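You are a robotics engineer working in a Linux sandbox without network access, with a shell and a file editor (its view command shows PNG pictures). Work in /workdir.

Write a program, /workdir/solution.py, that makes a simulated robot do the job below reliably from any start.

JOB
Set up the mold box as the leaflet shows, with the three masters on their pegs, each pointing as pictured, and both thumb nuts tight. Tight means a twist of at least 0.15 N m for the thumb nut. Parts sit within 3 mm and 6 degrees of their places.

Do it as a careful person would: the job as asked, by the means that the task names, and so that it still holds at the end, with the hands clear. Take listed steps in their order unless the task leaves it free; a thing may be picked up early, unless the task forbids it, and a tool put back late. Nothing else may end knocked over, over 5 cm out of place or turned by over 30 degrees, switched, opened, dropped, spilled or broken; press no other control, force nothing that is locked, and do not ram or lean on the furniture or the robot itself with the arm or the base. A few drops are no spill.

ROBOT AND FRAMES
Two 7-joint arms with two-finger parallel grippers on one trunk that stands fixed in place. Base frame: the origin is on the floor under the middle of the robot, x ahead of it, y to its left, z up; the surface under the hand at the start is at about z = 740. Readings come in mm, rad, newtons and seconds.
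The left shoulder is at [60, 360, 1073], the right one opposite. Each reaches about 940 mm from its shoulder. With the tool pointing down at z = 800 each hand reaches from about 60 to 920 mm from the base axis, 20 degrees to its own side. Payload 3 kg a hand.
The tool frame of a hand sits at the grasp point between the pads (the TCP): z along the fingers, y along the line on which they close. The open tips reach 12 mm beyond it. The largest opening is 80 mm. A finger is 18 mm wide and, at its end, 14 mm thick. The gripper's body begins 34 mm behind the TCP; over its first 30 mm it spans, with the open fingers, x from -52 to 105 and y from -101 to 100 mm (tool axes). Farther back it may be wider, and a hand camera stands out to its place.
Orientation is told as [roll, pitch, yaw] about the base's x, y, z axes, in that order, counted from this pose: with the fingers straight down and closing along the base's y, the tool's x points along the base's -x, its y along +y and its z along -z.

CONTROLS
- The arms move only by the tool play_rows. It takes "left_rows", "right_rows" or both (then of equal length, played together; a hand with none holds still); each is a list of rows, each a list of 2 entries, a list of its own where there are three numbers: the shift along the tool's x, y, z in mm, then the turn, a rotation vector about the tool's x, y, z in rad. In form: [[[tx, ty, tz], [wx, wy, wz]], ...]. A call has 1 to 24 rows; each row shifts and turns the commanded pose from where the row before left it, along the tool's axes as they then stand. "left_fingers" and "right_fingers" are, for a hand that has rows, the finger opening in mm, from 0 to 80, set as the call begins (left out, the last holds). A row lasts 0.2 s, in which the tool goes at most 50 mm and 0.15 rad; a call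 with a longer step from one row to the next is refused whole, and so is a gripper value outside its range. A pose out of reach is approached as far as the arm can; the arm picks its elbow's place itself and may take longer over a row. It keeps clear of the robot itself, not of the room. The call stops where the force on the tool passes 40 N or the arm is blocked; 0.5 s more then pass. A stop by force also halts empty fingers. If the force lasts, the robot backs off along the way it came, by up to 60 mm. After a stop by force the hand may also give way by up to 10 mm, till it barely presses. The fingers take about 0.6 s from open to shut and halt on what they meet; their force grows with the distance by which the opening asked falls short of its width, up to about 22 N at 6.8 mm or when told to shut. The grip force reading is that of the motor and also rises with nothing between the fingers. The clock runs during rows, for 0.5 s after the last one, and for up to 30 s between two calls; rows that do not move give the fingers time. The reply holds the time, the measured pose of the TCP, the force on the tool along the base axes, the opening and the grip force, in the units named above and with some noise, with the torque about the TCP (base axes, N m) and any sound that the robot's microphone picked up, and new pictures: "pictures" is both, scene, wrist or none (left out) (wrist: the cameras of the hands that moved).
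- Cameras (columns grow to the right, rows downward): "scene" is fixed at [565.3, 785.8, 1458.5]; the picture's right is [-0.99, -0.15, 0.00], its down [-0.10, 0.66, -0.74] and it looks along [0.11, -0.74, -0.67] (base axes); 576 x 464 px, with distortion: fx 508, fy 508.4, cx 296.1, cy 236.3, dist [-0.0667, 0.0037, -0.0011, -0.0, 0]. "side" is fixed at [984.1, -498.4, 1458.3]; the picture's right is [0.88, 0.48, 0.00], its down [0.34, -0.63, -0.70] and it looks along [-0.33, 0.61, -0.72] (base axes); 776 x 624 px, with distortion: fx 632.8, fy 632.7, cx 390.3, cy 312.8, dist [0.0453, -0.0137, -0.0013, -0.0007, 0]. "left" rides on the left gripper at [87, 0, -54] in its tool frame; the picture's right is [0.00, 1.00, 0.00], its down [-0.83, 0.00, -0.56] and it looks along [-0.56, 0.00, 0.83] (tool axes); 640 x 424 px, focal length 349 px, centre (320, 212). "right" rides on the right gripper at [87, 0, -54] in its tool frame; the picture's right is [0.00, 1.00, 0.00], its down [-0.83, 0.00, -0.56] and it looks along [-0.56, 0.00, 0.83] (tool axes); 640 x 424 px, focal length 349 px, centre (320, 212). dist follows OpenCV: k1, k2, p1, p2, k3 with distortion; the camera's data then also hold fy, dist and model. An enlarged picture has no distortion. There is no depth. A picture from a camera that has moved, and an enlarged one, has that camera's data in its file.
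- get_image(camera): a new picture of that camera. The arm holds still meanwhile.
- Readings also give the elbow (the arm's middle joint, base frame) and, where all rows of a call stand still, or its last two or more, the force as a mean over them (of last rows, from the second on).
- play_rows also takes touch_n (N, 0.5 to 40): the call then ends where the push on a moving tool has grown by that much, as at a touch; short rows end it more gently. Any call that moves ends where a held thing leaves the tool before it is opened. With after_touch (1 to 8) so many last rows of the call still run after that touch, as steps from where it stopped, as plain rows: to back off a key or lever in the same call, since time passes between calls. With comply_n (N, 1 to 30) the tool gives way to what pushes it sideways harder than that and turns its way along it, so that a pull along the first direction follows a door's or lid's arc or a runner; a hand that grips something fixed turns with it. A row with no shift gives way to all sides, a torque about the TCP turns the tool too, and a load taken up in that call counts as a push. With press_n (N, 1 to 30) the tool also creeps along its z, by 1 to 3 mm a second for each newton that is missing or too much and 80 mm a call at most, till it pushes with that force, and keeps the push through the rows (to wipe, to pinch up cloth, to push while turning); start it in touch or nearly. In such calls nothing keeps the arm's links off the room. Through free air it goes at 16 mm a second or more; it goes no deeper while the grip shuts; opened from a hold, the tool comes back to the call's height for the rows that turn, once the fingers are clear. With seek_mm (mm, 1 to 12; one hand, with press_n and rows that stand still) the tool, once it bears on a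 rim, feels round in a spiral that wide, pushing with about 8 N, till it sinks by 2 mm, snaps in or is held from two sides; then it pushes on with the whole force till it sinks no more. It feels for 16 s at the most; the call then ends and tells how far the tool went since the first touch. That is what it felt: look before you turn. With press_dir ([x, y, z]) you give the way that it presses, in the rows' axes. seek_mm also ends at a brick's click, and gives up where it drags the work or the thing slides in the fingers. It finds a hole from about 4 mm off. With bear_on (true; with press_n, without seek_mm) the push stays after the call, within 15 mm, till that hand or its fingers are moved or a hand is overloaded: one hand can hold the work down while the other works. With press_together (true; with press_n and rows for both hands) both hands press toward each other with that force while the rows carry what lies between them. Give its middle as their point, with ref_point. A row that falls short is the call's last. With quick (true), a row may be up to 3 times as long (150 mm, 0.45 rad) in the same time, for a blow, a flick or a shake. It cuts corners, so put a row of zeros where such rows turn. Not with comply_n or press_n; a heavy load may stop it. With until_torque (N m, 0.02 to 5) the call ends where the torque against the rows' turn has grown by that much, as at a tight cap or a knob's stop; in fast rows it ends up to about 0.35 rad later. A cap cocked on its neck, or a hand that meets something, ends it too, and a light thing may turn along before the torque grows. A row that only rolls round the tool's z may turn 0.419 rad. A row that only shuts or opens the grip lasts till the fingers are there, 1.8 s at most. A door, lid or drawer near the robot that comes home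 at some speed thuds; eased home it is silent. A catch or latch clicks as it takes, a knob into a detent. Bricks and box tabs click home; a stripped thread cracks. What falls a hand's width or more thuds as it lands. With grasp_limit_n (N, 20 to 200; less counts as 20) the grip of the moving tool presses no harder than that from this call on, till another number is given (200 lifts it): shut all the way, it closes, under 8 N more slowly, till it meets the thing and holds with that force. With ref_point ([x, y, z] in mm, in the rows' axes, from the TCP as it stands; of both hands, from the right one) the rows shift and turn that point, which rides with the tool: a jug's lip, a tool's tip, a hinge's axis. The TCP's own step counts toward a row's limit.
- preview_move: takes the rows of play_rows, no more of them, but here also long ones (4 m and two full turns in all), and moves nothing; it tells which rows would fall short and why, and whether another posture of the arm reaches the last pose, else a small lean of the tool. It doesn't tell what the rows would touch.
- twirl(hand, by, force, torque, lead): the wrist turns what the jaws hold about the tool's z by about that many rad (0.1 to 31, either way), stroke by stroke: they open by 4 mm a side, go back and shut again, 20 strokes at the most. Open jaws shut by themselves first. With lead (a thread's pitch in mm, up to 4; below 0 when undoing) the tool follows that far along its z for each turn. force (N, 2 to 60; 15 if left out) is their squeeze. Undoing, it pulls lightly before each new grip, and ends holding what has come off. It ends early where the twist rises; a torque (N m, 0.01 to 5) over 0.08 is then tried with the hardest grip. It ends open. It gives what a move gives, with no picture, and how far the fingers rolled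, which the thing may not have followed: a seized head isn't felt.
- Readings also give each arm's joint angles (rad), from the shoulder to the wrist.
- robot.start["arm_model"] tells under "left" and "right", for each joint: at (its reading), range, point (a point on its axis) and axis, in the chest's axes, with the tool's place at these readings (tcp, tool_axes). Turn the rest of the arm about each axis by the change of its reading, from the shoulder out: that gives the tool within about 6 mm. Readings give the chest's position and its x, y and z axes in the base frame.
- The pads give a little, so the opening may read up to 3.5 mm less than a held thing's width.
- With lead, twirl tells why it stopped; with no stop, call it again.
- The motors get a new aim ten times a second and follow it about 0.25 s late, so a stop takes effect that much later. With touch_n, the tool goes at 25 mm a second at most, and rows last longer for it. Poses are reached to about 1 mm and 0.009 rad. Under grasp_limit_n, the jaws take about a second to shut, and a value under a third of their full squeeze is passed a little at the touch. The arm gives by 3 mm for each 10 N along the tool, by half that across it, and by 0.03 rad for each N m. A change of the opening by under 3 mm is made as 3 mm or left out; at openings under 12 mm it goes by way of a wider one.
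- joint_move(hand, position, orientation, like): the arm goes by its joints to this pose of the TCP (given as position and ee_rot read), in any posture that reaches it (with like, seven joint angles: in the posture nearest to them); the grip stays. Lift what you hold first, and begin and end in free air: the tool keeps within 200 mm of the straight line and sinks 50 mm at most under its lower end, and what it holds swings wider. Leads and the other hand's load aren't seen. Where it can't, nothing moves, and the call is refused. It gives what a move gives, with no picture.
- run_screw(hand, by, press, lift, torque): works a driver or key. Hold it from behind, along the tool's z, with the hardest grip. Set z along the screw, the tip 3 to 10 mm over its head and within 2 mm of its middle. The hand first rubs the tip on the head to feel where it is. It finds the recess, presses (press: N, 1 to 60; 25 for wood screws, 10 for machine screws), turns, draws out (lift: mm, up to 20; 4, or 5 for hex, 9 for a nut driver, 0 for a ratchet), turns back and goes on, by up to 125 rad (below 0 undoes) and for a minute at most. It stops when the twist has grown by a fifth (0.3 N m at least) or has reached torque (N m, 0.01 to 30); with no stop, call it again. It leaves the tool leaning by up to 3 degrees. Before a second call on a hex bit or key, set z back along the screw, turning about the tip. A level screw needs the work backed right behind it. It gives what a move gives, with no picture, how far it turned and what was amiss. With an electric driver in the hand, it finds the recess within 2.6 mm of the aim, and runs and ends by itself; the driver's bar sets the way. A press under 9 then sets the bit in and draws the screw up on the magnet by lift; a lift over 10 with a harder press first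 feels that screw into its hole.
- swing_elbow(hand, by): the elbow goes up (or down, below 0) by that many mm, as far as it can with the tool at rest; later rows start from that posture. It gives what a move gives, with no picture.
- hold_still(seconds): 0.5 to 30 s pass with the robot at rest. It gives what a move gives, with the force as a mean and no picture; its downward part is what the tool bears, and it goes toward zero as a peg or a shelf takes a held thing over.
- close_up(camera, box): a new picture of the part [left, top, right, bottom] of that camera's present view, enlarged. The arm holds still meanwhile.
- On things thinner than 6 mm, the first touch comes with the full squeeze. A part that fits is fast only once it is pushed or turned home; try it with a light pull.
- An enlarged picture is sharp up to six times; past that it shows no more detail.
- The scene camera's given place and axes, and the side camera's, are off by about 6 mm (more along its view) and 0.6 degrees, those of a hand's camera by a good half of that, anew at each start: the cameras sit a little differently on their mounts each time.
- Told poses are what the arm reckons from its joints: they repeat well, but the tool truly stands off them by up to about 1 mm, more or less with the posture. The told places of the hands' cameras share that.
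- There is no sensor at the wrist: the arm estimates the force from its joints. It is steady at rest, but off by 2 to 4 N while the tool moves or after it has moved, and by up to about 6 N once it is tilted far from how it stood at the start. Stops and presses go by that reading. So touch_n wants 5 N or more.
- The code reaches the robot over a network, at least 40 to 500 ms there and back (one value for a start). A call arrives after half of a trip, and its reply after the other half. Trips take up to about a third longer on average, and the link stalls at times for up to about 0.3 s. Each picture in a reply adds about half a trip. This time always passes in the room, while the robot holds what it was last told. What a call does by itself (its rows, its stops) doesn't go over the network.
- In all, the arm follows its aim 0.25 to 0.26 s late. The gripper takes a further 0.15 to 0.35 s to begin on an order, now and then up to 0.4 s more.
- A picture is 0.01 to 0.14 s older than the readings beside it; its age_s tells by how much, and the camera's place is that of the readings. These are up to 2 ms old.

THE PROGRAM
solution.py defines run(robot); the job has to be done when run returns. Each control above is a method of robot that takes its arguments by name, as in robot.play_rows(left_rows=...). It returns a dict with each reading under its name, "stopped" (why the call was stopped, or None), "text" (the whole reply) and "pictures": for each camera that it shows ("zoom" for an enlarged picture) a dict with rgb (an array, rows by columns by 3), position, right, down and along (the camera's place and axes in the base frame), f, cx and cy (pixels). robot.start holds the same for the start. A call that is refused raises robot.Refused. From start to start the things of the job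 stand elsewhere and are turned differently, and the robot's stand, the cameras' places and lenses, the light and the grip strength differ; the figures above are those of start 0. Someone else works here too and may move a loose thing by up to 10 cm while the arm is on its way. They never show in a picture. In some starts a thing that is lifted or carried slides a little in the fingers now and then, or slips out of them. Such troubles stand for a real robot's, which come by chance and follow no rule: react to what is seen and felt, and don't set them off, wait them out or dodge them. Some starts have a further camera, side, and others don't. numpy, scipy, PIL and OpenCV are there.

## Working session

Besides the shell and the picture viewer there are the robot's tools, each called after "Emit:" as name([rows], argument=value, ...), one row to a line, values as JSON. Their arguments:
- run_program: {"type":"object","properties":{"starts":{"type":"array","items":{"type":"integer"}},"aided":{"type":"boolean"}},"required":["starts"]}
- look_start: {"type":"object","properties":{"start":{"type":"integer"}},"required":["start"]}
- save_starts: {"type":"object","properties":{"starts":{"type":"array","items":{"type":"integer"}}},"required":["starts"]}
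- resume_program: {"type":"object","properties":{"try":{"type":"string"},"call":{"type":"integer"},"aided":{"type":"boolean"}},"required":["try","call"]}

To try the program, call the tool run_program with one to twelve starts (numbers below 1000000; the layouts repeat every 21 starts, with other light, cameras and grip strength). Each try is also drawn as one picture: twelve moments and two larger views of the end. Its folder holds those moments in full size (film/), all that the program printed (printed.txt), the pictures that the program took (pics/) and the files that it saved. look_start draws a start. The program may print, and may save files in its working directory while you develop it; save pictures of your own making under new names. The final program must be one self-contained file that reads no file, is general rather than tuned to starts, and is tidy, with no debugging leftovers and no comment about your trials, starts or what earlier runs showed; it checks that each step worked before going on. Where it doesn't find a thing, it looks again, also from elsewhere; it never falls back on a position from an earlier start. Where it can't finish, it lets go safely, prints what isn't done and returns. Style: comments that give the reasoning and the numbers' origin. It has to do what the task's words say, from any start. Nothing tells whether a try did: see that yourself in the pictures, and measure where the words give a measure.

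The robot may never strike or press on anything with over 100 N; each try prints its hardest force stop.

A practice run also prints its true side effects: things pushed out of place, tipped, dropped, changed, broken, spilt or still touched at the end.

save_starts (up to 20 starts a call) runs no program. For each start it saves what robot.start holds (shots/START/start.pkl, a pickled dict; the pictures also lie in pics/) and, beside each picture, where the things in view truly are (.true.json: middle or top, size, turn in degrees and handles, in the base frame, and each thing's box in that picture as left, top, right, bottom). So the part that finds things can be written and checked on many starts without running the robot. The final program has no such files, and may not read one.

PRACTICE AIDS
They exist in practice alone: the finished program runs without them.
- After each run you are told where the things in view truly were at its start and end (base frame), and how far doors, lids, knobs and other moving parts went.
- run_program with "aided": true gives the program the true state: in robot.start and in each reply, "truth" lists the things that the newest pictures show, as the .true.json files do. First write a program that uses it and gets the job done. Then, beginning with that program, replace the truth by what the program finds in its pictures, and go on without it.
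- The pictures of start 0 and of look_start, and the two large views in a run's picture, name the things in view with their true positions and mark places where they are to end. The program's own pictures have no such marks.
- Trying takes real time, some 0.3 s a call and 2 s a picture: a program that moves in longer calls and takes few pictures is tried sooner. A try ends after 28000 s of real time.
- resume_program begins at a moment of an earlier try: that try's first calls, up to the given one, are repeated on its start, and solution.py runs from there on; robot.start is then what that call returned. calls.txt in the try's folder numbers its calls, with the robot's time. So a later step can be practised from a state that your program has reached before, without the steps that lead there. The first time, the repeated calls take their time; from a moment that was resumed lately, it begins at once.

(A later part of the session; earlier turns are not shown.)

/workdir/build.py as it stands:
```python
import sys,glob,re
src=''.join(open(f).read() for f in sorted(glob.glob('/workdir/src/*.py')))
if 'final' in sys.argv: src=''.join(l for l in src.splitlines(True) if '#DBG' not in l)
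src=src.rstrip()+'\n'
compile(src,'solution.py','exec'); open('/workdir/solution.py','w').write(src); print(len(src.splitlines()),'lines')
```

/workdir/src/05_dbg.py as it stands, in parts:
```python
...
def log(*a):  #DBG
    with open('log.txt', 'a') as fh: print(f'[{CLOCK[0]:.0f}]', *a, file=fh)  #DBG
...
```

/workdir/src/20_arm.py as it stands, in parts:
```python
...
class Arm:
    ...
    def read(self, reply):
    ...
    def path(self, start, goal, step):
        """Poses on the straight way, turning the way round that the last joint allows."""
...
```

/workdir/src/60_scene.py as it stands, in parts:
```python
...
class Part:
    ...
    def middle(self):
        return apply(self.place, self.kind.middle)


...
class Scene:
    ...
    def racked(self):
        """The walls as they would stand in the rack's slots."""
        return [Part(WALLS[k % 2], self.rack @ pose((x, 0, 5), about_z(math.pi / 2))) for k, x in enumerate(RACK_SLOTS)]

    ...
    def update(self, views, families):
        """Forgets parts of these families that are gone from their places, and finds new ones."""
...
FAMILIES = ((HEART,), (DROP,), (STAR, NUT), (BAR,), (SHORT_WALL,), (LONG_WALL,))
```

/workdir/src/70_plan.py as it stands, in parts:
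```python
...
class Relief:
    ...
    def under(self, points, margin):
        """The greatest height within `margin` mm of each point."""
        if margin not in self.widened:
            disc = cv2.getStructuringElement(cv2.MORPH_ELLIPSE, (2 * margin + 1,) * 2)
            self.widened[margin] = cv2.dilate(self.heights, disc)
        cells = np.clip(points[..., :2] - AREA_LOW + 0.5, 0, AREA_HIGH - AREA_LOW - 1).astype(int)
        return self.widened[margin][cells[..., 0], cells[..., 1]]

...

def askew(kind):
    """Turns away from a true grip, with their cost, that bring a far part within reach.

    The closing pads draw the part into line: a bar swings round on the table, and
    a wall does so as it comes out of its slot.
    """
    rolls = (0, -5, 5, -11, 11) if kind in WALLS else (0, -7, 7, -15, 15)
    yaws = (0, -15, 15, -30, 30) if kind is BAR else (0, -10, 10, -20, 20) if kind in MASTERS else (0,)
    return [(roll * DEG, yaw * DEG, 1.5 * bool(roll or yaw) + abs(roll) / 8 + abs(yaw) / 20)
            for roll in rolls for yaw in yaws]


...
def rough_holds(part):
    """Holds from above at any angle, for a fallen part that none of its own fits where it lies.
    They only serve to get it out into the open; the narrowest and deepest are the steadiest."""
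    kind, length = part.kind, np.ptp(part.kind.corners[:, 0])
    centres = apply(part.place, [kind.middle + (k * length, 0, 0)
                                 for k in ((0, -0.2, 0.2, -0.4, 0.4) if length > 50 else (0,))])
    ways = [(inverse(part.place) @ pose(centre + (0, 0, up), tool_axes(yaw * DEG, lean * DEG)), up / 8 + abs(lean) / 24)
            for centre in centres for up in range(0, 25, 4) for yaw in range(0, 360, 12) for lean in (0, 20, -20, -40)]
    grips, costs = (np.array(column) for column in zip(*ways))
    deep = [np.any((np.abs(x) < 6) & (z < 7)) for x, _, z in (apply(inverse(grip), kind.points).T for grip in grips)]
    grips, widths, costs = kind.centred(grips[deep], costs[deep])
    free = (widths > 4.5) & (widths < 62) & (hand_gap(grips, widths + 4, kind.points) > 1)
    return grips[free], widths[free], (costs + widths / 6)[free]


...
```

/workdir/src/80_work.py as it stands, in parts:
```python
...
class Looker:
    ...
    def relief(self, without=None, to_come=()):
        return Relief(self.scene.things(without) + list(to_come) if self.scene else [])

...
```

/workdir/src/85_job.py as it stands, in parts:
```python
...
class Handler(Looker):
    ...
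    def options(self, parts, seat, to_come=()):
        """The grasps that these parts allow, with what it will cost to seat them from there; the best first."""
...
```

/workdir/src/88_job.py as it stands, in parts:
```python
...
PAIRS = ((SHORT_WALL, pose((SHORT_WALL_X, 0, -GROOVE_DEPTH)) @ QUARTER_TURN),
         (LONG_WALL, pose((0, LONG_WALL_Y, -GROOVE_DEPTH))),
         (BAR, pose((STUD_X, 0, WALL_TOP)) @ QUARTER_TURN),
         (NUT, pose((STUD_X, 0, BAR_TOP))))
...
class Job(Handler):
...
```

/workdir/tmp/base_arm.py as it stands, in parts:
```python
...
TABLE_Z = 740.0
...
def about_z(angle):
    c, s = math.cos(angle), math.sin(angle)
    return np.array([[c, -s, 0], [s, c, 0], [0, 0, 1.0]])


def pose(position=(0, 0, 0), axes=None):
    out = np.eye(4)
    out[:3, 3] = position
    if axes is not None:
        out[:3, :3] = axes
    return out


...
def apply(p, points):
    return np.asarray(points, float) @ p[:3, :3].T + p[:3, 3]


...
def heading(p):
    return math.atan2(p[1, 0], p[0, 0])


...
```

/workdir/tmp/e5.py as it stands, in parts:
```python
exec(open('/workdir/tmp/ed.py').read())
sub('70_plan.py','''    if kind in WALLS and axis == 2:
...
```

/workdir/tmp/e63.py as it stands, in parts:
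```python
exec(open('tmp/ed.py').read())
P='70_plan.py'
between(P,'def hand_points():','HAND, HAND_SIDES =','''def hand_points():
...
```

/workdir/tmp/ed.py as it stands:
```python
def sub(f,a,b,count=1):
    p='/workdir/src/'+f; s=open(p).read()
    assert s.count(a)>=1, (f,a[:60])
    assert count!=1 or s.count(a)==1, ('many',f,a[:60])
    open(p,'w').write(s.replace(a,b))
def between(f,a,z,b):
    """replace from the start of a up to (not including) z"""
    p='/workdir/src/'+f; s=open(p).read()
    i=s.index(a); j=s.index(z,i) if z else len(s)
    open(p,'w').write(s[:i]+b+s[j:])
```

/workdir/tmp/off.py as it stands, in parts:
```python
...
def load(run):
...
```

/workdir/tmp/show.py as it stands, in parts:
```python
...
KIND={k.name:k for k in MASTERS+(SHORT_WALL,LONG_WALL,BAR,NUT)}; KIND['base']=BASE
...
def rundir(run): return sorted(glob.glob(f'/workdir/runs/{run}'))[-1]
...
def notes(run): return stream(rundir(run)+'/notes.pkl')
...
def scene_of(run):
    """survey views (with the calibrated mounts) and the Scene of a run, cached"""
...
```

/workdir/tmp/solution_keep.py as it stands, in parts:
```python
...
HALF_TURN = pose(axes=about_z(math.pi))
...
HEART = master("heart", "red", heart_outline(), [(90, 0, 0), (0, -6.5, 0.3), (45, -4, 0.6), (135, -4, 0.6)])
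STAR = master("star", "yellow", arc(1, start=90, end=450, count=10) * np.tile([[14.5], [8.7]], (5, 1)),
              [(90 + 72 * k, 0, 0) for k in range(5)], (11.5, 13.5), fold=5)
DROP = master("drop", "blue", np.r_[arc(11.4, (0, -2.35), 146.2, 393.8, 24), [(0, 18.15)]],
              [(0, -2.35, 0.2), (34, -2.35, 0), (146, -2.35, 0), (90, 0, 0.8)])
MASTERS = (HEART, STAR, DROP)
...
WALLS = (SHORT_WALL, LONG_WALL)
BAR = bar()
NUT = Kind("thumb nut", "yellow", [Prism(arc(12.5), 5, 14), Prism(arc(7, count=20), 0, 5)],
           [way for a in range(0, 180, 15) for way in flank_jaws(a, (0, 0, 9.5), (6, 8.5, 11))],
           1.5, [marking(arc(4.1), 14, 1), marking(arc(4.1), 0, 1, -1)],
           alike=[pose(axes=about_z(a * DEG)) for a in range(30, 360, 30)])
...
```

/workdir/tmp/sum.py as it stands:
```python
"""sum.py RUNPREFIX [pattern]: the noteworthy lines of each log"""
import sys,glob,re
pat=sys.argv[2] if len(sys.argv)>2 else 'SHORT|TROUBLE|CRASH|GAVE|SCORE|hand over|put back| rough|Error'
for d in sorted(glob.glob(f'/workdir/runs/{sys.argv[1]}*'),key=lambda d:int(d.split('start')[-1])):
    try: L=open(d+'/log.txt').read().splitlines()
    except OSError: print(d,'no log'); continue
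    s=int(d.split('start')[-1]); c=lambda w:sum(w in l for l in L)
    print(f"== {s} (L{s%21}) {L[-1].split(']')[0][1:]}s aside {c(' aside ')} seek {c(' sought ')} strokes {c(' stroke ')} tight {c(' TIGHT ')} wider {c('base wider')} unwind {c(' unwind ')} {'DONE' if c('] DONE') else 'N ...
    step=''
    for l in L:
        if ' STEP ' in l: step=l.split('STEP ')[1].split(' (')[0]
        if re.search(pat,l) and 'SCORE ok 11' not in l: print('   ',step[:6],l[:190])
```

```bash
cd /workdir && export OMP_NUM_THREADS=1 OPENBLAS_NUM_THREADS=1 && cat > tmp/e1.py <<'EOF'
exec(open('/workdir/tmp/ed.py').read())
between('70_plan.py','def askew(kind):','    yaws = ','''def askew(kind):
    """Turns away from a true grip, with their cost, that bring a far part within reach.

    The closing pads swing a part round on the table. Rolled, they hold it cocked, which
    a nut's narrow rim bears only a little.
    """
    rolls = (0, -5, 5, -11, 11) if kind in WALLS else (0, -7, 7) if kind is NUT else (0, -7, 7, -15, 15)
''')
sub('70_plan.py','''for centre in centres for up in range(0, 25, 4) for yaw in range(0, 360, 12) for lean in (0, 20, -20, -40)]''','''for centre in centres for up in range(0, 25, 4) for yaw in range(0, 360, 12) for lean in (0, 20, -20, -32, -42)]''')
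EOF
python tmp/e1.py; python build.py; cat > tmp/t48.py <<'EOF'
import sys
__name__='x'
exec(open('/workdir/tmp/show.py').read())
import time,os
_v=views
def views(run,ns=None): return _v(run,range(20))
class R:
    class Refused(Exception): pass
def loaded(run):
    f='/workdir/tmp/loose_%s.pkl'%run
    V,sc=scene_of(run)
    if not os.path.exists(f):
        sc.loose=sc.racked(); sc.update([V[n] for n in range(8)],FAMILIES[:4])
        pickle.dump([(p.kind.name,p.place) for p in sc.loose],open(f,'wb'))
    sc.loose=[Part(KIND[k],p) for k,p in pickle.load(open(f,'rb'))]
    L=open(rundir(run)+'/log.txt').read()
    if ' drag ' in L: sc.base=[d for d in notes(run) if d['tag']=='base'][-1]['place']
    r=R(); r.start=pickle.load(open(sorted(glob.glob('/workdir/shots/*/start.pkl'))[0],'rb'))
    job=Job(r); job.scene=sc
    return job,sc
SEATS={HEART:pose((-34,0,0),about_z(math.pi)),STAR:np.eye(4),DROP:pose((34,0,0)),BAR:PAIRS[2][1],NUT:PAIRS[3][1]}
def box_for(kind):
    n={BAR:2,NUT:3}.get(kind,0)
    return [(o,w@p) for o,p in PAIRS[:n] for w in (np.eye(4),HALF_TURN)]
if sys.argv[0].endswith('t48.py'):
  rng=np.random.default_rng(int(sys.argv[1]))
  for run in sys.argv[2:]:
    job,sc=loaded(run); every=list(sc.loose); n=0; bad=[]; own=[]
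    for part in [p for p in every if p.kind not in WALLS]:
        kind=part.kind; home=part.place
        sc.seated=box_for(kind); sc.loose=[p for p in every if kind in MASTERS or p.kind is NUT or p.kind is kind]
        c=min((g.cost for g in job.options([part],SEATS[kind])),default=np.inf)
        if c>7: own.append('%s(%d,%d) %.1f'%(kind.name[-3:],*part.middle[:2],c))
        rel=job.relief(part); k=0
        for _ in range(40):
            a=rng.uniform(0,6.3); d=rng.uniform(50,100)
            p=pose((home[0,3]+d*math.cos(a),home[1,3]+d*math.sin(a),TABLE_Z-kind.corners[:,2].min()),about_z(rng.uniform(0,6.3) if kind is not BAR else heading(home)+rng.uniform(-.5,.5)))
            rad=min(np.linalg.norm(p[:2,3]-arm.shoulder[:2]) for arm in job.arms)
            if rel.under(apply(p,kind.points),8).max()>TABLE_Z or rad>886 or p[0,3]<sc.table_edge+20: continue
            part.place=p; n+=1; k+=1
            if not job.options([part],SEATS[kind]): bad.append('%s(%d,%d) r%d'%(kind.name[-3:],*p[:2,3],rad))
            if k==4: break
        part.place=home
    print('L%d'%(int(run.split('start')[1])%21),'own:',own,'| moved',len(bad),'/',n,bad,flush=True)
EOF
A="023_start126 025_start127 023_start128 023_start108 023_start109 023_start110 023_start111 023_start112 023_start113 023_start114 023_start115"; B="023_start116 023_start117 025_start118 025_start119 025_start120 025_start121 025_start122 025_start123 025_start124 025_start125"
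(timeout 560 python tmp/t48.py 1 $A > tmp/o1.txt 2>&1 &) ; timeout 560 python tmp/t48.py 2 $B > tmp/o2.txt 2>&1; sleep 15; cat tmp/o1.txt tmp/o2.txt
```

```text
2559 lines
L0 own: ['nut(877,81) inf'] | moved 2 / 24 ['nut(904,145) r871', 'nut(865,18) r874']
L1 own: [] | moved 0 / 22 []
L2 own: ['art(889,-55) 17.3', 'bar(900,195) inf'] | moved 1 / 20 ['bar(902,122) r875']
L3 own: [] | moved 0 / 24 []
L4 own: ['bar(736,-141) 7.7'] | moved 0 / 24 []
L5 own: [] | moved 0 / 28 []
L6 own: [] | moved 0 / 20 []
L7 own: ['bar(688,-274) 8.0'] | moved 0 / 23 []
L8 own: ['nut(833,50) 9.9'] | moved 0 / 24 []
L11 own: ['bar(752,-146) 8.5'] | moved 0 / 24 []
L12 own: ['art(776,-131) 9.6', 'nut(811,63) 19.0', 'nut(870,-106) 10.6'] | moved 0 / 24 []
L13 own: ['bar(892,-239) 8.2'] | moved 2 / 26 ['bar(931,-316) r872', 'bar(899,-142) r866']
L14 own: ['art(577,-73) 13.0'] | moved 0 / 28 []
L15 own: ['nut(847,15) 10.9'] | moved 0 / 22 []
L16 own: ['rop(817,0) 13.9'] | moved 1 / 24 ['rop(869,4) r883']
L17 own: [] | moved 0 / 21 []
L18 own: ['nut(857,-266) 10.5', 'bar(528,-242) 9.5'] | moved 0 / 24 []
L19 own: ['tar(534,314) 11.1'] | moved 0 / 28 []
L20 own: ['rop(840,26) 11.7', 'nut(510,135) 9.5', 'nut(754,-124) 16.0', 'bar(689,-110) 9.9'] | moved 0 / 23 []
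```

Emit:
run_program(starts=[155,176,168,170,138,144,183,140,142,145,133,136])

```text
start 155: the program ran to its end; ended at 985 s after 516 calls; force stops 0; side effects: none; picture: runs/027_start155/film.png
truly, at the start (base frame, mm): mold base middle [633.0, 127.0, 779.0], turned -38.0 degrees; heart master middle [884.0, -133.0, 748.0], turned -169.0 degrees; star master middle [626.0, -82.0, 756.0], turned 123.0 degrees; drop master middle [474.0, 54.0, 748.0], turned 115.0 degrees; short wall middle [624.0, 390.0, 769.0], turned -90.0 degrees; long wall middle [678.0, 390.0, 769.0], turned -90.0 degrees; clamp bar middle [564.0, -199.0, 747.0], turned -121.0 degrees; short wall middle [732.0, 390.0, 769.0], turned -90.0 degrees; long wall middle [786.0, 390.0, 769.0], turned -90.0 degrees; clamp bar middle [670.0, -175.0, 751.0], turned -118.0 degrees; thumb nut middle [680.0, -86.0, 755.0], turned -87.0 degrees; thumb nut middle [833.0, 51.0, 747.0], turned -114.0 degrees
truly, at the end (base frame, mm): mold base middle [632.0, 127.0, 779.0], turned -38.0 degrees; heart master middle [606.0, 148.0, 764.0], turned -38.0 degrees; star master middle [633.0, 128.0, 764.0], turned -38.0 degrees; drop master middle [661.0, 108.0, 764.0], turned -38.0 degrees; short wall middle [677.0, 93.0, 772.0], turned -128.0 degrees; long wall middle [654.0, 155.0, 772.0], turned -38.0 degrees; clamp bar middle [692.0, 81.0, 799.0], turned -128.0 degrees; short wall middle [588.0, 161.0, 772.0], turned 52.0 degrees; long wall middle [610.0, 99.0, 772.0], turned -38.0 degrees; clamp bar middle [574.0, 172.0, 799.0], turned -127.0 degrees; thumb nut middle [692.0, 81.0, 813.0], turned -36.0 degrees; thumb nut middle [573.0, 173.0, 813.0], turned 17.0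 degrees
The mold box is set up and both thumb nuts are tight.

start 176: the program ran to its end; ended at 832 s after 493 calls; force stops 0; side effects: none; picture: runs/027_start176/film.png
truly, at the start (base frame, mm): mold base middle [633.0, 127.0, 779.0], turned -38.0 degrees; heart master middle [884.0, -133.0, 748.0], turned -169.0 degrees; star master middle [626.0, -82.0, 756.0], turned 123.0 degrees; drop master middle [474.0, 54.0, 748.0], turned 115.0 degrees; short wall middle [624.0, 390.0, 769.0], turned -90.0 degrees; long wall middle [678.0, 390.0, 769.0], turned -90.0 degrees; clamp bar middle [564.0, -199.0, 747.0], turned -121.0 degrees; short wall middle [732.0, 390.0, 769.0], turned -90.0 degrees; long wall middle [786.0, 390.0, 769.0], turned -90.0 degrees; clamp bar middle [670.0, -175.0, 751.0], turned -118.0 degrees; thumb nut middle [680.0, -86.0, 755.0], turned -87.0 degrees; thumb nut middle [833.0, 51.0, 747.0], turned -114.0 degrees
truly, at the end (base frame, mm): mold base middle [633.0, 126.0, 779.0], turned -37.0 degrees; heart master middle [607.0, 147.0, 764.0], turned -38.0 degrees; star master middle [634.0, 128.0, 764.0], turned -37.0 degrees; drop master middle [662.0, 108.0, 764.0], turned -38.0 degrees; short wall middle [678.0, 93.0, 772.0], turned -127.0 degrees; long wall middle [655.0, 155.0, 772.0], turned -37.0 degrees; clamp bar middle [692.0, 81.0, 799.0], turned -128.0 degrees; short wall middle [589.0, 160.0, 772.0], turned 53.0 degrees; long wall middle [612.0, 98.0, 772.0], turned -37.0 degrees; clamp bar middle [574.0, 172.0, 799.0], turned -127.0 degrees; thumb nut middle [693.0, 81.0, 813.0], turned -77.0 degrees; thumb nut middle [574.0, 172.0, 813.0], turned -78.0 degrees
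The mold box is set up and both thumb nuts are tight.

start 168: the program ran to its end; ended at 1066 s after 605 calls; force stops 0; side effects: none; picture: runs/027_start168/film.png
truly, at the start (base frame, mm): mold base middle [761.0, 103.0, 779.0], turned -96.0 degrees; heart master middle [795.0, -42.0, 756.0], turned -73.0 degrees; star master middle [646.0, 175.0, 748.0], turned 4.0 degrees; drop master middle [587.0, 175.0, 748.0], turned 78.0 degrees; short wall middle [674.0, 340.0, 769.0], turned -90.0 degrees; long wall middle [728.0, 340.0, 769.0], turned -90.0 degrees; clamp bar middle [760.0, -148.0, 758.0], turned -51.0 degrees; short wall middle [782.0, 340.0, 769.0], turned -90.0 degrees; long wall middle [836.0, 340.0, 769.0], turned -90.0 degrees; clamp bar middle [643.0, -103.0, 751.0], turned -137.0 degrees; thumb nut middle [838.0, -208.0, 755.0], turned -38.0 degrees; thumb nut middle [879.0, 81.0, 747.0], turned 65.0 degrees
truly, at the end (base frame, mm): mold base middle [755.0, 103.0, 779.0], turned -94.0 degrees; heart master middle [758.0, 137.0, 764.0], turned -94.0 degrees; star master middle [757.0, 103.0, 764.0], turned -95.0 degrees; drop master middle [756.0, 69.0, 764.0], turned -94.0 degrees; short wall middle [759.0, 159.0, 772.0], turned -4.0 degrees; long wall middle [791.0, 101.0, 772.0], turned -94.0 degrees; clamp bar middle [750.0, 29.0, 799.0], turned -4.0 degrees; short wall middle [751.0, 47.0, 772.0], turned -4.0 degrees; long wall middle [719.0, 106.0, 772.0], turned -94.0 degrees; clamp bar middle [761.0, 179.0, 799.0], turned -4.0 degrees; thumb nut middle [750.0, 28.0, 813.0], turned -43.0 degrees; thumb nut middle [760.0, 178.0, 813.0], turned 47.0 degrees
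Trying again: the fingers missed the clamp bar
The mold box is set up and both thumb nuts are tight.

start 170: the program ran to its end; ended at 1249 s after 660 calls; force stops 0; side effects: none; picture: runs/027_start170/film.png
truly, at the start (base frame, mm): mold base middle [742.0, 201.0, 779.0], turned 104.0 degrees; heart master middle [889.0, -54.0, 748.0], turned -6.0 degrees; star master middle [563.0, 252.0, 748.0], turned 147.0 degrees; drop master middle [590.0, 94.0, 748.0], turned 50.0 degrees; short wall middle [674.0, 440.0, 769.0], turned -90.0 degrees; long wall middle [728.0, 440.0, 769.0], turned -90.0 degrees; clamp bar middle [714.0, -144.0, 747.0], turned -14.0 degrees; short wall middle [782.0, 440.0, 769.0], turned -90.0 degrees; long wall middle [836.0, 440.0, 769.0], turned -90.0 degrees; clamp bar middle [900.0, 195.0, 747.0], turned 90.0 degrees; thumb nut middle [528.0, -14.0, 747.0], turned -54.0 degrees; thumb nut middle [724.0, -28.0, 755.0], turned -163.0 degrees
truly, at the end (base frame, mm): mold base middle [741.0, 202.0, 779.0], turned 104.0 degrees; heart master middle [749.0, 169.0, 764.0], turned 104.0 degrees; star master middle [740.0, 201.0, 764.0], turned 104.0 degrees; drop master middle [731.0, 234.0, 764.0], turned 104.0 degrees; short wall middle [755.0, 147.0, 772.0], turned -166.0 degrees; long wall middle [776.0, 210.0, 772.0], turned -76.0 degrees; clamp bar middle [759.0, 128.0, 799.0], turned -166.0 degrees; short wall middle [728.0, 256.0, 772.0], turned 14.0 degrees; long wall middle [707.0, 193.0, 772.0], turned -76.0 degrees; clamp bar middle [724.0, 274.0, 799.0], turned 14.0 degrees; thumb nut middle [759.0, 129.0, 813.0], turned 34.0 degrees; thumb nut middle [724.0, 274.0, 813.0], turned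 -88.0 degrees
Trying again: the fingers missed the clamp bar
Trying again: the thumb nut slipped out of the fingers
Trying again: the left arm stopped: stopped in row 2 (left hand): the held thing left the tool; the commanded pose is now the measured one
Trying again: the thumb nut slipped out of the fingers
Trying again: the thumb nut slipped out of the fingers
The mold box is set up and both thumb nuts are tight.

start 138: the program ran to its end; ended at 1024 s after 582 calls; force stops 0; side effects: none; picture: runs/027_start138/film.png
truly, at the start (base frame, mm): mold base middle [741.0, 210.0, 779.0], turned -85.0 degrees; heart master middle [776.0, -130.0, 752.0], turned 67.0 degrees; star master middle [555.0, 107.0, 748.0], turned -56.0 degrees; drop master middle [582.0, 170.0, 748.0], turned 53.0 degrees; short wall middle [624.0, 440.0, 769.0], turned -90.0 degrees; long wall middle [678.0, 440.0, 769.0], turned -90.0 degrees; clamp bar middle [547.0, -131.0, 747.0], turned 154.0 degrees; short wall middle [732.0, 440.0, 769.0], turned -90.0 degrees; long wall middle [786.0, 440.0, 769.0], turned -90.0 degrees; clamp bar middle [531.0, 27.0, 747.0], turned 133.0 degrees; thumb nut middle [812.0, 64.0, 750.0], turned -159.0 degrees; thumb nut middle [870.0, -106.0, 747.0], turned 34.0 degrees
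truly, at the end (base frame, mm): mold base middle [740.0, 211.0, 779.0], turned -85.0 degrees; heart master middle [738.0, 245.0, 764.0], turned -84.0 degrees; star master middle [742.0, 211.0, 764.0], turned -85.0 degrees; drop master middle [746.0, 178.0, 764.0], turned -85.0 degrees; short wall middle [745.0, 155.0, 772.0], turned -175.0 degrees; long wall middle [776.0, 215.0, 772.0], turned -85.0 degrees; clamp bar middle [733.0, 285.0, 799.0], turned -174.0 degrees; short wall middle [735.0, 267.0, 772.0], turned 5.0 degrees; long wall middle [704.0, 208.0, 772.0], turned -85.0 degrees; clamp bar middle [747.0, 137.0, 799.0], turned -174.0 degrees; thumb nut middle [747.0, 136.0, 813.0], turned 178.0 degrees; thumb nut middle [733.0, 286.0, 813.0], turned 59.0 degrees
The mold box is set up and both thumb nuts are tight.

start 144: the program ran to its end; ended at 963 s after 579 calls; force stops 0; side effects: none; picture: runs/027_start144/film.png
truly, at the start (base frame, mm): mold base middle [738.0, 11.0, 779.0], turned 116.0 degrees; heart master middle [714.0, -190.0, 756.0], turned 96.0 degrees; star master middle [501.0, -164.0, 748.0], turned 10.0 degrees; drop master middle [744.0, -316.0, 756.0], turned -113.0 degrees; short wall middle [624.0, 240.0, 769.0], turned -90.0 degrees; long wall middle [678.0, 240.0, 769.0], turned -90.0 degrees; clamp bar middle [528.0, -243.0, 747.0], turned -2.0 degrees; short wall middle [732.0, 240.0, 769.0], turned -90.0 degrees; long wall middle [786.0, 240.0, 769.0], turned -90.0 degrees; clamp bar middle [530.0, -61.0, 747.0], turned 48.0 degrees; thumb nut middle [620.0, -406.0, 747.0], turned 116.0 degrees; thumb nut middle [855.0, -266.0, 747.0], turned 19.0 degrees
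truly, at the end (base frame, mm): mold base middle [724.0, 8.0, 779.0], turned 110.0 degrees; heart master middle [735.0, -24.0, 764.0], turned 110.0 degrees; star master middle [723.0, 7.0, 764.0], turned 110.0 degrees; drop master middle [710.0, 39.0, 764.0], turned 111.0 degrees; short wall middle [743.0, -45.0, 772.0], turned 20.0 degrees; long wall middle [758.0, 20.0, 772.0], turned -70.0 degrees; clamp bar middle [749.0, -63.0, 799.0], turned -160.0 degrees; short wall middle [705.0, 61.0, 772.0], turned 20.0 degrees; long wall middle [690.0, -5.0, 772.0], turned -70.0 degrees; clamp bar middle [699.0, 78.0, 799.0], turned 20.0 degrees; thumb nut middle [749.0, -63.0, 813.0], turned 162.0 degrees; thumb nut middle [699.0, 79.0, 813.0], turned 120.0 degrees
The mold box is set up and both thumb nuts are tight.

start 183: the program ran to its end; ended at 1074 s after 501 calls; force stops 0; side effects: none; picture: runs/027_start183/film.png
truly, at the start (base frame, mm): mold base middle [700.0, 63.0, 779.0], turned -84.0 degrees; heart master middle [695.0, -94.0, 756.0], turned -96.0 degrees; star master middle [848.0, -310.0, 748.0], turned 106.0 degrees; drop master middle [492.0, -146.0, 748.0], turned 6.0 degrees; short wall middle [624.0, 290.0, 769.0], turned -90.0 degrees; long wall middle [678.0, 290.0, 769.0], turned -90.0 degrees; clamp bar middle [553.0, 35.0, 747.0], turned 156.0 degrees; short wall middle [732.0, 290.0, 769.0], turned -90.0 degrees; long wall middle [786.0, 290.0, 769.0], turned -90.0 degrees; clamp bar middle [780.0, -142.0, 758.0], turned 81.0 degrees; thumb nut middle [848.0, 16.0, 747.0], turned 167.0 degrees; thumb nut middle [711.0, -204.0, 755.0], turned -132.0 degrees
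truly, at the end (base frame, mm): mold base middle [698.0, 62.0, 779.0], turned -84.0 degrees; heart master middle [694.0, 96.0, 764.0], turned -84.0 degrees; star master middle [699.0, 62.0, 764.0], turned -83.0 degrees; drop master middle [704.0, 28.0, 764.0], turned -83.0 degrees; short wall middle [704.0, 6.0, 772.0], turned -174.0 degrees; long wall middle [734.0, 65.0, 772.0], turned -84.0 degrees; clamp bar middle [706.0, -13.0, 799.0], turned -174.0 degrees; short wall middle [692.0, 117.0, 772.0], turned 6.0 degrees; long wall middle [662.0, 58.0, 772.0], turned -84.0 degrees; clamp bar middle [689.0, 136.0, 799.0], turned 7.0 degrees; thumb nut middle [690.0, 136.0, 813.0], turned -137.0 degrees; thumb nut middle [706.0, -13.0, 813.0], turned -41.0 degrees
The mold box is set up and both thumb nuts are tight.

start 140: the program ran to its end; ended at 1090 s after 538 calls; force stops 0; side effects: none; picture: runs/027_start140/film.png
truly, at the start (base frame, mm): mold base middle [529.0, 310.0, 779.0], turned -91.0 degrees; heart master middle [578.0, -74.0, 753.0], turned 85.0 degrees; star master middle [664.0, 197.0, 748.0], turned 170.0 degrees; drop master middle [714.0, -215.0, 748.0], turned 56.0 degrees; short wall middle [624.0, 390.0, 769.0], turned -90.0 degrees; long wall middle [678.0, 390.0, 769.0], turned -90.0 degrees; clamp bar middle [749.0, 64.0, 747.0], turned 74.0 degrees; short wall middle [732.0, 390.0, 769.0], turned -90.0 degrees; long wall middle [786.0, 390.0, 769.0], turned -90.0 degrees; clamp bar middle [579.0, 68.0, 747.0], turned -10.0 degrees; thumb nut middle [826.0, -160.0, 747.0], turned 142.0 degrees; thumb nut middle [544.0, -60.0, 747.0], turned 167.0 degrees
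truly, at the end (base frame, mm): mold base middle [529.0, 310.0, 779.0], turned -91.0 degrees; heart master middle [531.0, 343.0, 764.0], turned -92.0 degrees; star master middle [531.0, 309.0, 764.0], turned -92.0 degrees; drop master middle [532.0, 276.0, 764.0], turned -91.0 degrees; short wall middle [531.0, 366.0, 772.0], turned -2.0 degrees; long wall middle [565.0, 309.0, 772.0], turned -91.0 degrees; clamp bar middle [528.0, 235.0, 799.0], turned -1.0 degrees; short wall middle [528.0, 254.0, 772.0], turned 178.0 degrees; long wall middle [494.0, 311.0, 772.0], turned -91.0 degrees; clamp bar middle [531.0, 385.0, 799.0], turned -1.0 degrees; thumb nut middle [528.0, 235.0, 813.0], turned -58.0 degrees; thumb nut middle [531.0, 385.0, 813.0], turned -85.0 degrees
Trying again: the right arm stopped: it fell short
Trying again: the fingers met something on their way to the star
The mold box is set up and both thumb nuts are tight.

start 142: the program ran to its end; ended at 1174 s after 625 calls; force stops 0; side effects: none; picture: runs/027_start142/film.png
truly, at the start (base frame, mm): mold base middle [590.0, 180.0, 779.0], turned -13.0 degrees; heart master middle [767.0, 57.0, 756.0], turned -116.0 degrees; star master middle [871.0, -51.0, 748.0], turned 48.0 degrees; drop master middle [818.0, 0.0, 753.0], turned 179.0 degrees; short wall middle [624.0, 440.0, 769.0], turned -90.0 degrees; long wall middle [678.0, 440.0, 769.0], turned -90.0 degrees; clamp bar middle [563.0, -4.0, 747.0], turned 95.0 degrees; short wall middle [732.0, 440.0, 769.0], turned -90.0 degrees; long wall middle [786.0, 440.0, 769.0], turned -90.0 degrees; clamp bar middle [677.0, -143.0, 751.0], turned 47.0 degrees; thumb nut middle [705.0, -24.0, 755.0],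 turned 73.0 degrees; thumb nut middle [766.0, 108.0, 747.0], turned -156.0 degrees; leaflet middle [1002.0, 229.0, 873.0], turned -105.0 degrees
truly, at the end (base frame, mm): mold base middle [591.0, 178.0, 779.0], turned -14.0 degrees; heart master middle [558.0, 187.0, 764.0], turned -14.0 degrees; star master middle [591.0, 180.0, 764.0], turned -14.0 degrees; drop master middle [625.0, 172.0, 764.0], turned -15.0 degrees; short wall middle [645.0, 165.0, 772.0], turned -104.0 degrees; long wall middle [600.0, 213.0, 772.0], turned -14.0 degrees; clamp bar middle [664.0, 160.0, 799.0], turned 77.0 degrees; short wall middle [537.0, 191.0, 772.0], turned -104.0 degrees; long wall middle [583.0, 143.0, 772.0], turned -14.0 degrees; clamp bar middle [519.0, 196.0, 799.0], turned 77.0 degrees; thumb nut middle [664.0, 160.0, 813.0], turned 153.0 degrees; thumb nut middle [518.0, 196.0, 813.0], turned -171.0 degrees
Trying again: the short wall slipped out of the fingers
Trying again: the long wall slipped out of the fingers
Trying again: the fingers met something on their way to the clamp bar
The mold box is set up and both thumb nuts are tight.

start 145: the program ran to its end; ended at 871 s after 508 calls; force stops 0; side effects: none; picture: runs/027_start145/film.png
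truly, at the start (base frame, mm): mold base middle [618.0, 199.0, 779.0], turned -171.0 degrees; heart master middle [525.0, -102.0, 748.0], turned 124.0 degrees; star master middle [532.0, 314.0, 748.0], turned -10.0 degrees; drop master middle [526.0, 7.0, 748.0], turned 139.0 degrees; short wall middle [624.0, 440.0, 769.0], turned -90.0 degrees; long wall middle [678.0, 440.0, 769.0], turned -90.0 degrees; clamp bar middle [701.0, -161.0, 751.0], turned 51.0 degrees; short wall middle [732.0, 440.0, 769.0], turned -90.0 degrees; long wall middle [786.0, 440.0, 769.0], turned -90.0 degrees; clamp bar middle [793.0, 201.0, 747.0], turned -78.0 degrees; thumb nut middle [772.0, 110.0, 747.0], turned 79.0 degrees; thumb nut middle [719.0, 34.0, 755.0], turned 42.0 degrees
truly, at the end (base frame, mm): mold base middle [615.0, 198.0, 779.0], turned -171.0 degrees; heart master middle [649.0, 203.0, 764.0], turned -171.0 degrees; star master middle [616.0, 197.0, 764.0], turned -171.0 degrees; drop master middle [582.0, 190.0, 764.0], turned -172.0 degrees; short wall middle [670.0, 207.0, 772.0], turned -81.0 degrees; long wall middle [621.0, 163.0, 772.0], turned 9.0 degrees; clamp bar middle [542.0, 187.0, 799.0], turned 100.0 degrees; short wall middle [560.0, 189.0, 772.0], turned -81.0 degrees; long wall middle [609.0, 234.0, 772.0], turned -171.0 degrees; clamp bar middle [690.0, 210.0, 799.0], turned -80.0 degrees; thumb nut middle [541.0, 187.0, 813.0], turned 132.0 degrees; thumb nut middle [689.0, 210.0, 813.0], turned 50.0 degrees
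Trying again: the fingers missed the heart
The mold box is set up and both thumb nuts are tight.

start 133: the program ran to its end; ended at 1068 s after 555 calls; force stops 0; side effects: none; picture: runs/027_start133/film.png
truly, at the start (base frame, mm): mold base middle [752.0, 104.0, 779.0], turned 83.0 degrees; heart master middle [715.0, -44.0, 756.0], turned -58.0 degrees; star master middle [527.0, 47.0, 748.0], turned 21.0 degrees; drop master middle [640.0, -132.0, 752.0], turned 147.0 degrees; short wall middle [674.0, 340.0, 769.0], turned -90.0 degrees; long wall middle [728.0, 340.0, 769.0], turned -90.0 degrees; clamp bar middle [593.0, -222.0, 747.0], turned 104.0 degrees; short wall middle [782.0, 340.0, 769.0], turned -90.0 degrees; long wall middle [836.0, 340.0, 769.0], turned -90.0 degrees; clamp bar middle [688.0, -274.0, 747.0], turned -118.0 degrees; thumb nut middle [636.0, -4.0, 747.0], turned -4.0 degrees; thumb nut middle [697.0, -137.0, 755.0], turned 41.0 degrees
truly, at the end (base frame, mm): mold base middle [752.0, 105.0, 779.0], turned 83.0 degrees; heart master middle [747.0, 72.0, 764.0], turned 83.0 degrees; star master middle [750.0, 105.0, 764.0], turned 84.0 degrees; drop master middle [753.0, 139.0, 764.0], turned 83.0 degrees; short wall middle [758.0, 160.0, 772.0], turned -7.0 degrees; long wall middle [787.0, 101.0, 772.0], turned -97.0 degrees; clamp bar middle [760.0, 179.0, 799.0], turned 174.0 degrees; short wall middle [745.0, 49.0, 772.0], turned -7.0 degrees; long wall middle [716.0, 109.0, 772.0], turned -97.0 degrees; clamp bar middle [742.0, 30.0, 799.0], turned 174.0 degrees; thumb nut middle [760.0, 179.0, 813.0], turned 69.0 degrees; thumb nut middle [743.0, 30.0, 813.0], turned 107.0 degrees
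Trying again: the fingers missed the clamp bar
The mold box is set up and both thumb nuts are tight.

start 136: the program ran to its end; ended at 1004 s after 548 calls; force stops 0; side effects: none; picture: runs/027_start136/film.png
truly, at the start (base frame, mm): mold base middle [562.0, 50.0, 779.0], turned -63.0 degrees; heart master middle [836.0, -1.0, 748.0], turned -43.0 degrees; star master middle [726.0, -316.0, 748.0], turned 69.0 degrees; drop master middle [717.0, -251.0, 756.0], turned 84.0 degrees; short wall middle [624.0, 290.0, 769.0], turned -90.0 degrees; long wall middle [678.0, 290.0, 769.0], turned -90.0 degrees; clamp bar middle [570.0, -230.0, 747.0], turned -104.0 degrees; short wall middle [732.0, 290.0, 769.0], turned -90.0 degrees; long wall middle [786.0, 290.0, 769.0], turned -90.0 degrees; clamp bar middle [751.0, -127.0, 756.0], turned 81.0 degrees; thumb nut middle [686.0, -187.0, 755.0], turned -159.0 degrees; thumb nut middle [801.0, 98.0, 747.0], turned 133.0 degrees
truly, at the end (base frame, mm): mold base middle [563.0, 48.0, 779.0], turned -63.0 degrees; heart master middle [548.0, 79.0, 764.0], turned -63.0 degrees; star master middle [564.0, 50.0, 764.0], turned -63.0 degrees; drop master middle [580.0, 20.0, 764.0], turned -62.0 degrees; short wall middle [588.0, -1.0, 772.0], turned -153.0 degrees; long wall middle [595.0, 65.0, 772.0], turned -63.0 degrees; clamp bar middle [528.0, 116.0, 799.0], turned 28.0 degrees; short wall middle [537.0, 98.0, 772.0], turned 27.0 degrees; long wall middle [531.0, 33.0, 772.0], turned -63.0 degrees; clamp bar middle [598.0, -18.0, 799.0], turned 27.0 degrees; thumb nut middle [597.0, -18.0, 813.0], turned -149.0 degrees; thumb nut middle [529.0, 115.0, 813.0], turned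 109.0 degrees
Trying again: the fingers missed the star
The mold box is set up and both thumb nuts are tight.
```

```bash
cd /workdir && cat build.py && ls src && wc -l src/*.py && python tmp/sum.py 027 | head -150
```

```text
import sys,glob,re
src=''.join(open(f).read() for f in sorted(glob.glob('/workdir/src/*.py')))
if 'final' in sys.argv: src=''.join(l for l in src.splitlines(True) if '#DBG' not in l)
src=src.rstrip()+'\n'
compile(src,'solution.py','exec'); open('/workdir/solution.py','w').write(src); print(len(src.splitlines()),'lines')
05_dbg.py
10_geom.py
20_arm.py
30_shape.py
40_parts.py
45_colour.py
50_fit.py
55_find.py
60_scene.py
70_plan.py
80_work.py
85_job.py
88_job.py
    37 src/05_dbg.py
    94 src/10_geom.py
   237 src/20_arm.py
   129 src/30_shape.py
   217 src/40_parts.py
    55 src/45_colour.py
   125 src/50_fit.py
   217 src/55_find.py
   283 src/60_scene.py
   286 src/70_plan.py
   246 src/80_work.py
   237 src/85_job.py
   396 src/88_job.py
  2559 total
== 133 (L7) 1063s aside 1 seek 1 strokes 19 tight 2 wider 0 unwind 2 DONE
    clamp  [512] TROUBLE the fingers missed the clamp bar 
== 136 (L10) 999s aside 2 seek 1 strokes 18 tight 2 wider 0 unwind 3 DONE
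    star [105] TROUBLE the fingers missed the star 
== 138 (L12) 1020s aside 3 seek 0 strokes 20 tight 2 wider 0 unwind 2 DONE
== 140 (L14) 1084s aside 1 seek 0 strokes 18 tight 2 wider 0 unwind 4 DONE
     [32]    SHORT right (-10.1 -44.5 -17.7 | -0.1 2.4 0.5) [ 1.007  0.684  0.033  1.504 -0.208  0.866  1.105] right hand out of reach, approached as far as the arm can: row 10 (row 10: the arm w
     [32] TROUBLE the right arm stopped: it fell short 
    star [147] TROUBLE the fingers met something on their way to the star 
== 142 (L16) 1169s aside 1 seek 0 strokes 19 tight 2 wider 0 unwind 2 DONE
    short  [343] TROUBLE the short wall slipped out of the fingers 
    long w [505] TROUBLE the long wall slipped out of the fingers 
    clamp  [586] TROUBLE the fingers met something on their way to the clamp bar 
== 144 (L18) 958s aside 1 seek 0 strokes 19 tight 2 wider 0 unwind 3 DONE
== 145 (L19) 868s aside 1 seek 0 strokes 19 tight 2 wider 0 unwind 1 DONE
    heart [179] TROUBLE the fingers missed the heart 
== 155 (L8) 980s aside 2 seek 0 strokes 18 tight 2 wider 0 unwind 1 DONE
== 168 (L0) 1062s aside 4 seek 2 strokes 18 tight 2 wider 1 unwind 2 DONE
     [53]  rough
     [53]  rough
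    clamp  [570] TROUBLE the fingers missed the clamp bar 
== 170 (L2) 1245s aside 7 seek 0 strokes 18 tight 2 wider 0 unwind 7 DONE
     [60]  rough
     [60]  rough
     [97] TROUBLE the fingers missed the clamp bar 
    thumb  [820] TROUBLE the thumb nut slipped out of the fingers 
    thumb  [860]  hand over thumb nut cost 5.8 (-1.2 0.0 15.4 | -0.0 -12.0 -0.0) [-0.07 -0.99 -0.14] [ 0.03  1.   -0.07]
    thumb  [933] TROUBLE the left arm stopped: stopped in row 2 (left hand): the held thing left the tool; the commanded pose is now the measured one 
    thumb  [933]  put back thumb nut
    thumb  [936] TROUBLE the thumb nut slipped out of the fingers 
    thumb  [983]  hand over thumb nut cost 4.4 (0.0 0.0 15.5 | 0.0 0.0 -15.0) [ 0.04 -0.97 -0.25] [-0.    0.91 -0.41]
    thumb  [989] TROUBLE the thumb nut slipped out of the fingers 
    thumb  [1019]  hand over thumb nut cost 6.2 (-1.2 0.0 15.4 | -0.0 -12.0 -0.0) [-0.08 -0.99 -0.14] [ 0.03  1.   -0.07]
== 176 (L8) 828s aside 1 seek 1 strokes 17 tight 2 wider 0 unwind 1 DONE
== 183 (L15) 1069s aside 2 seek 2 strokes 17 tight 2 wider 0 unwind 2 DONE
```

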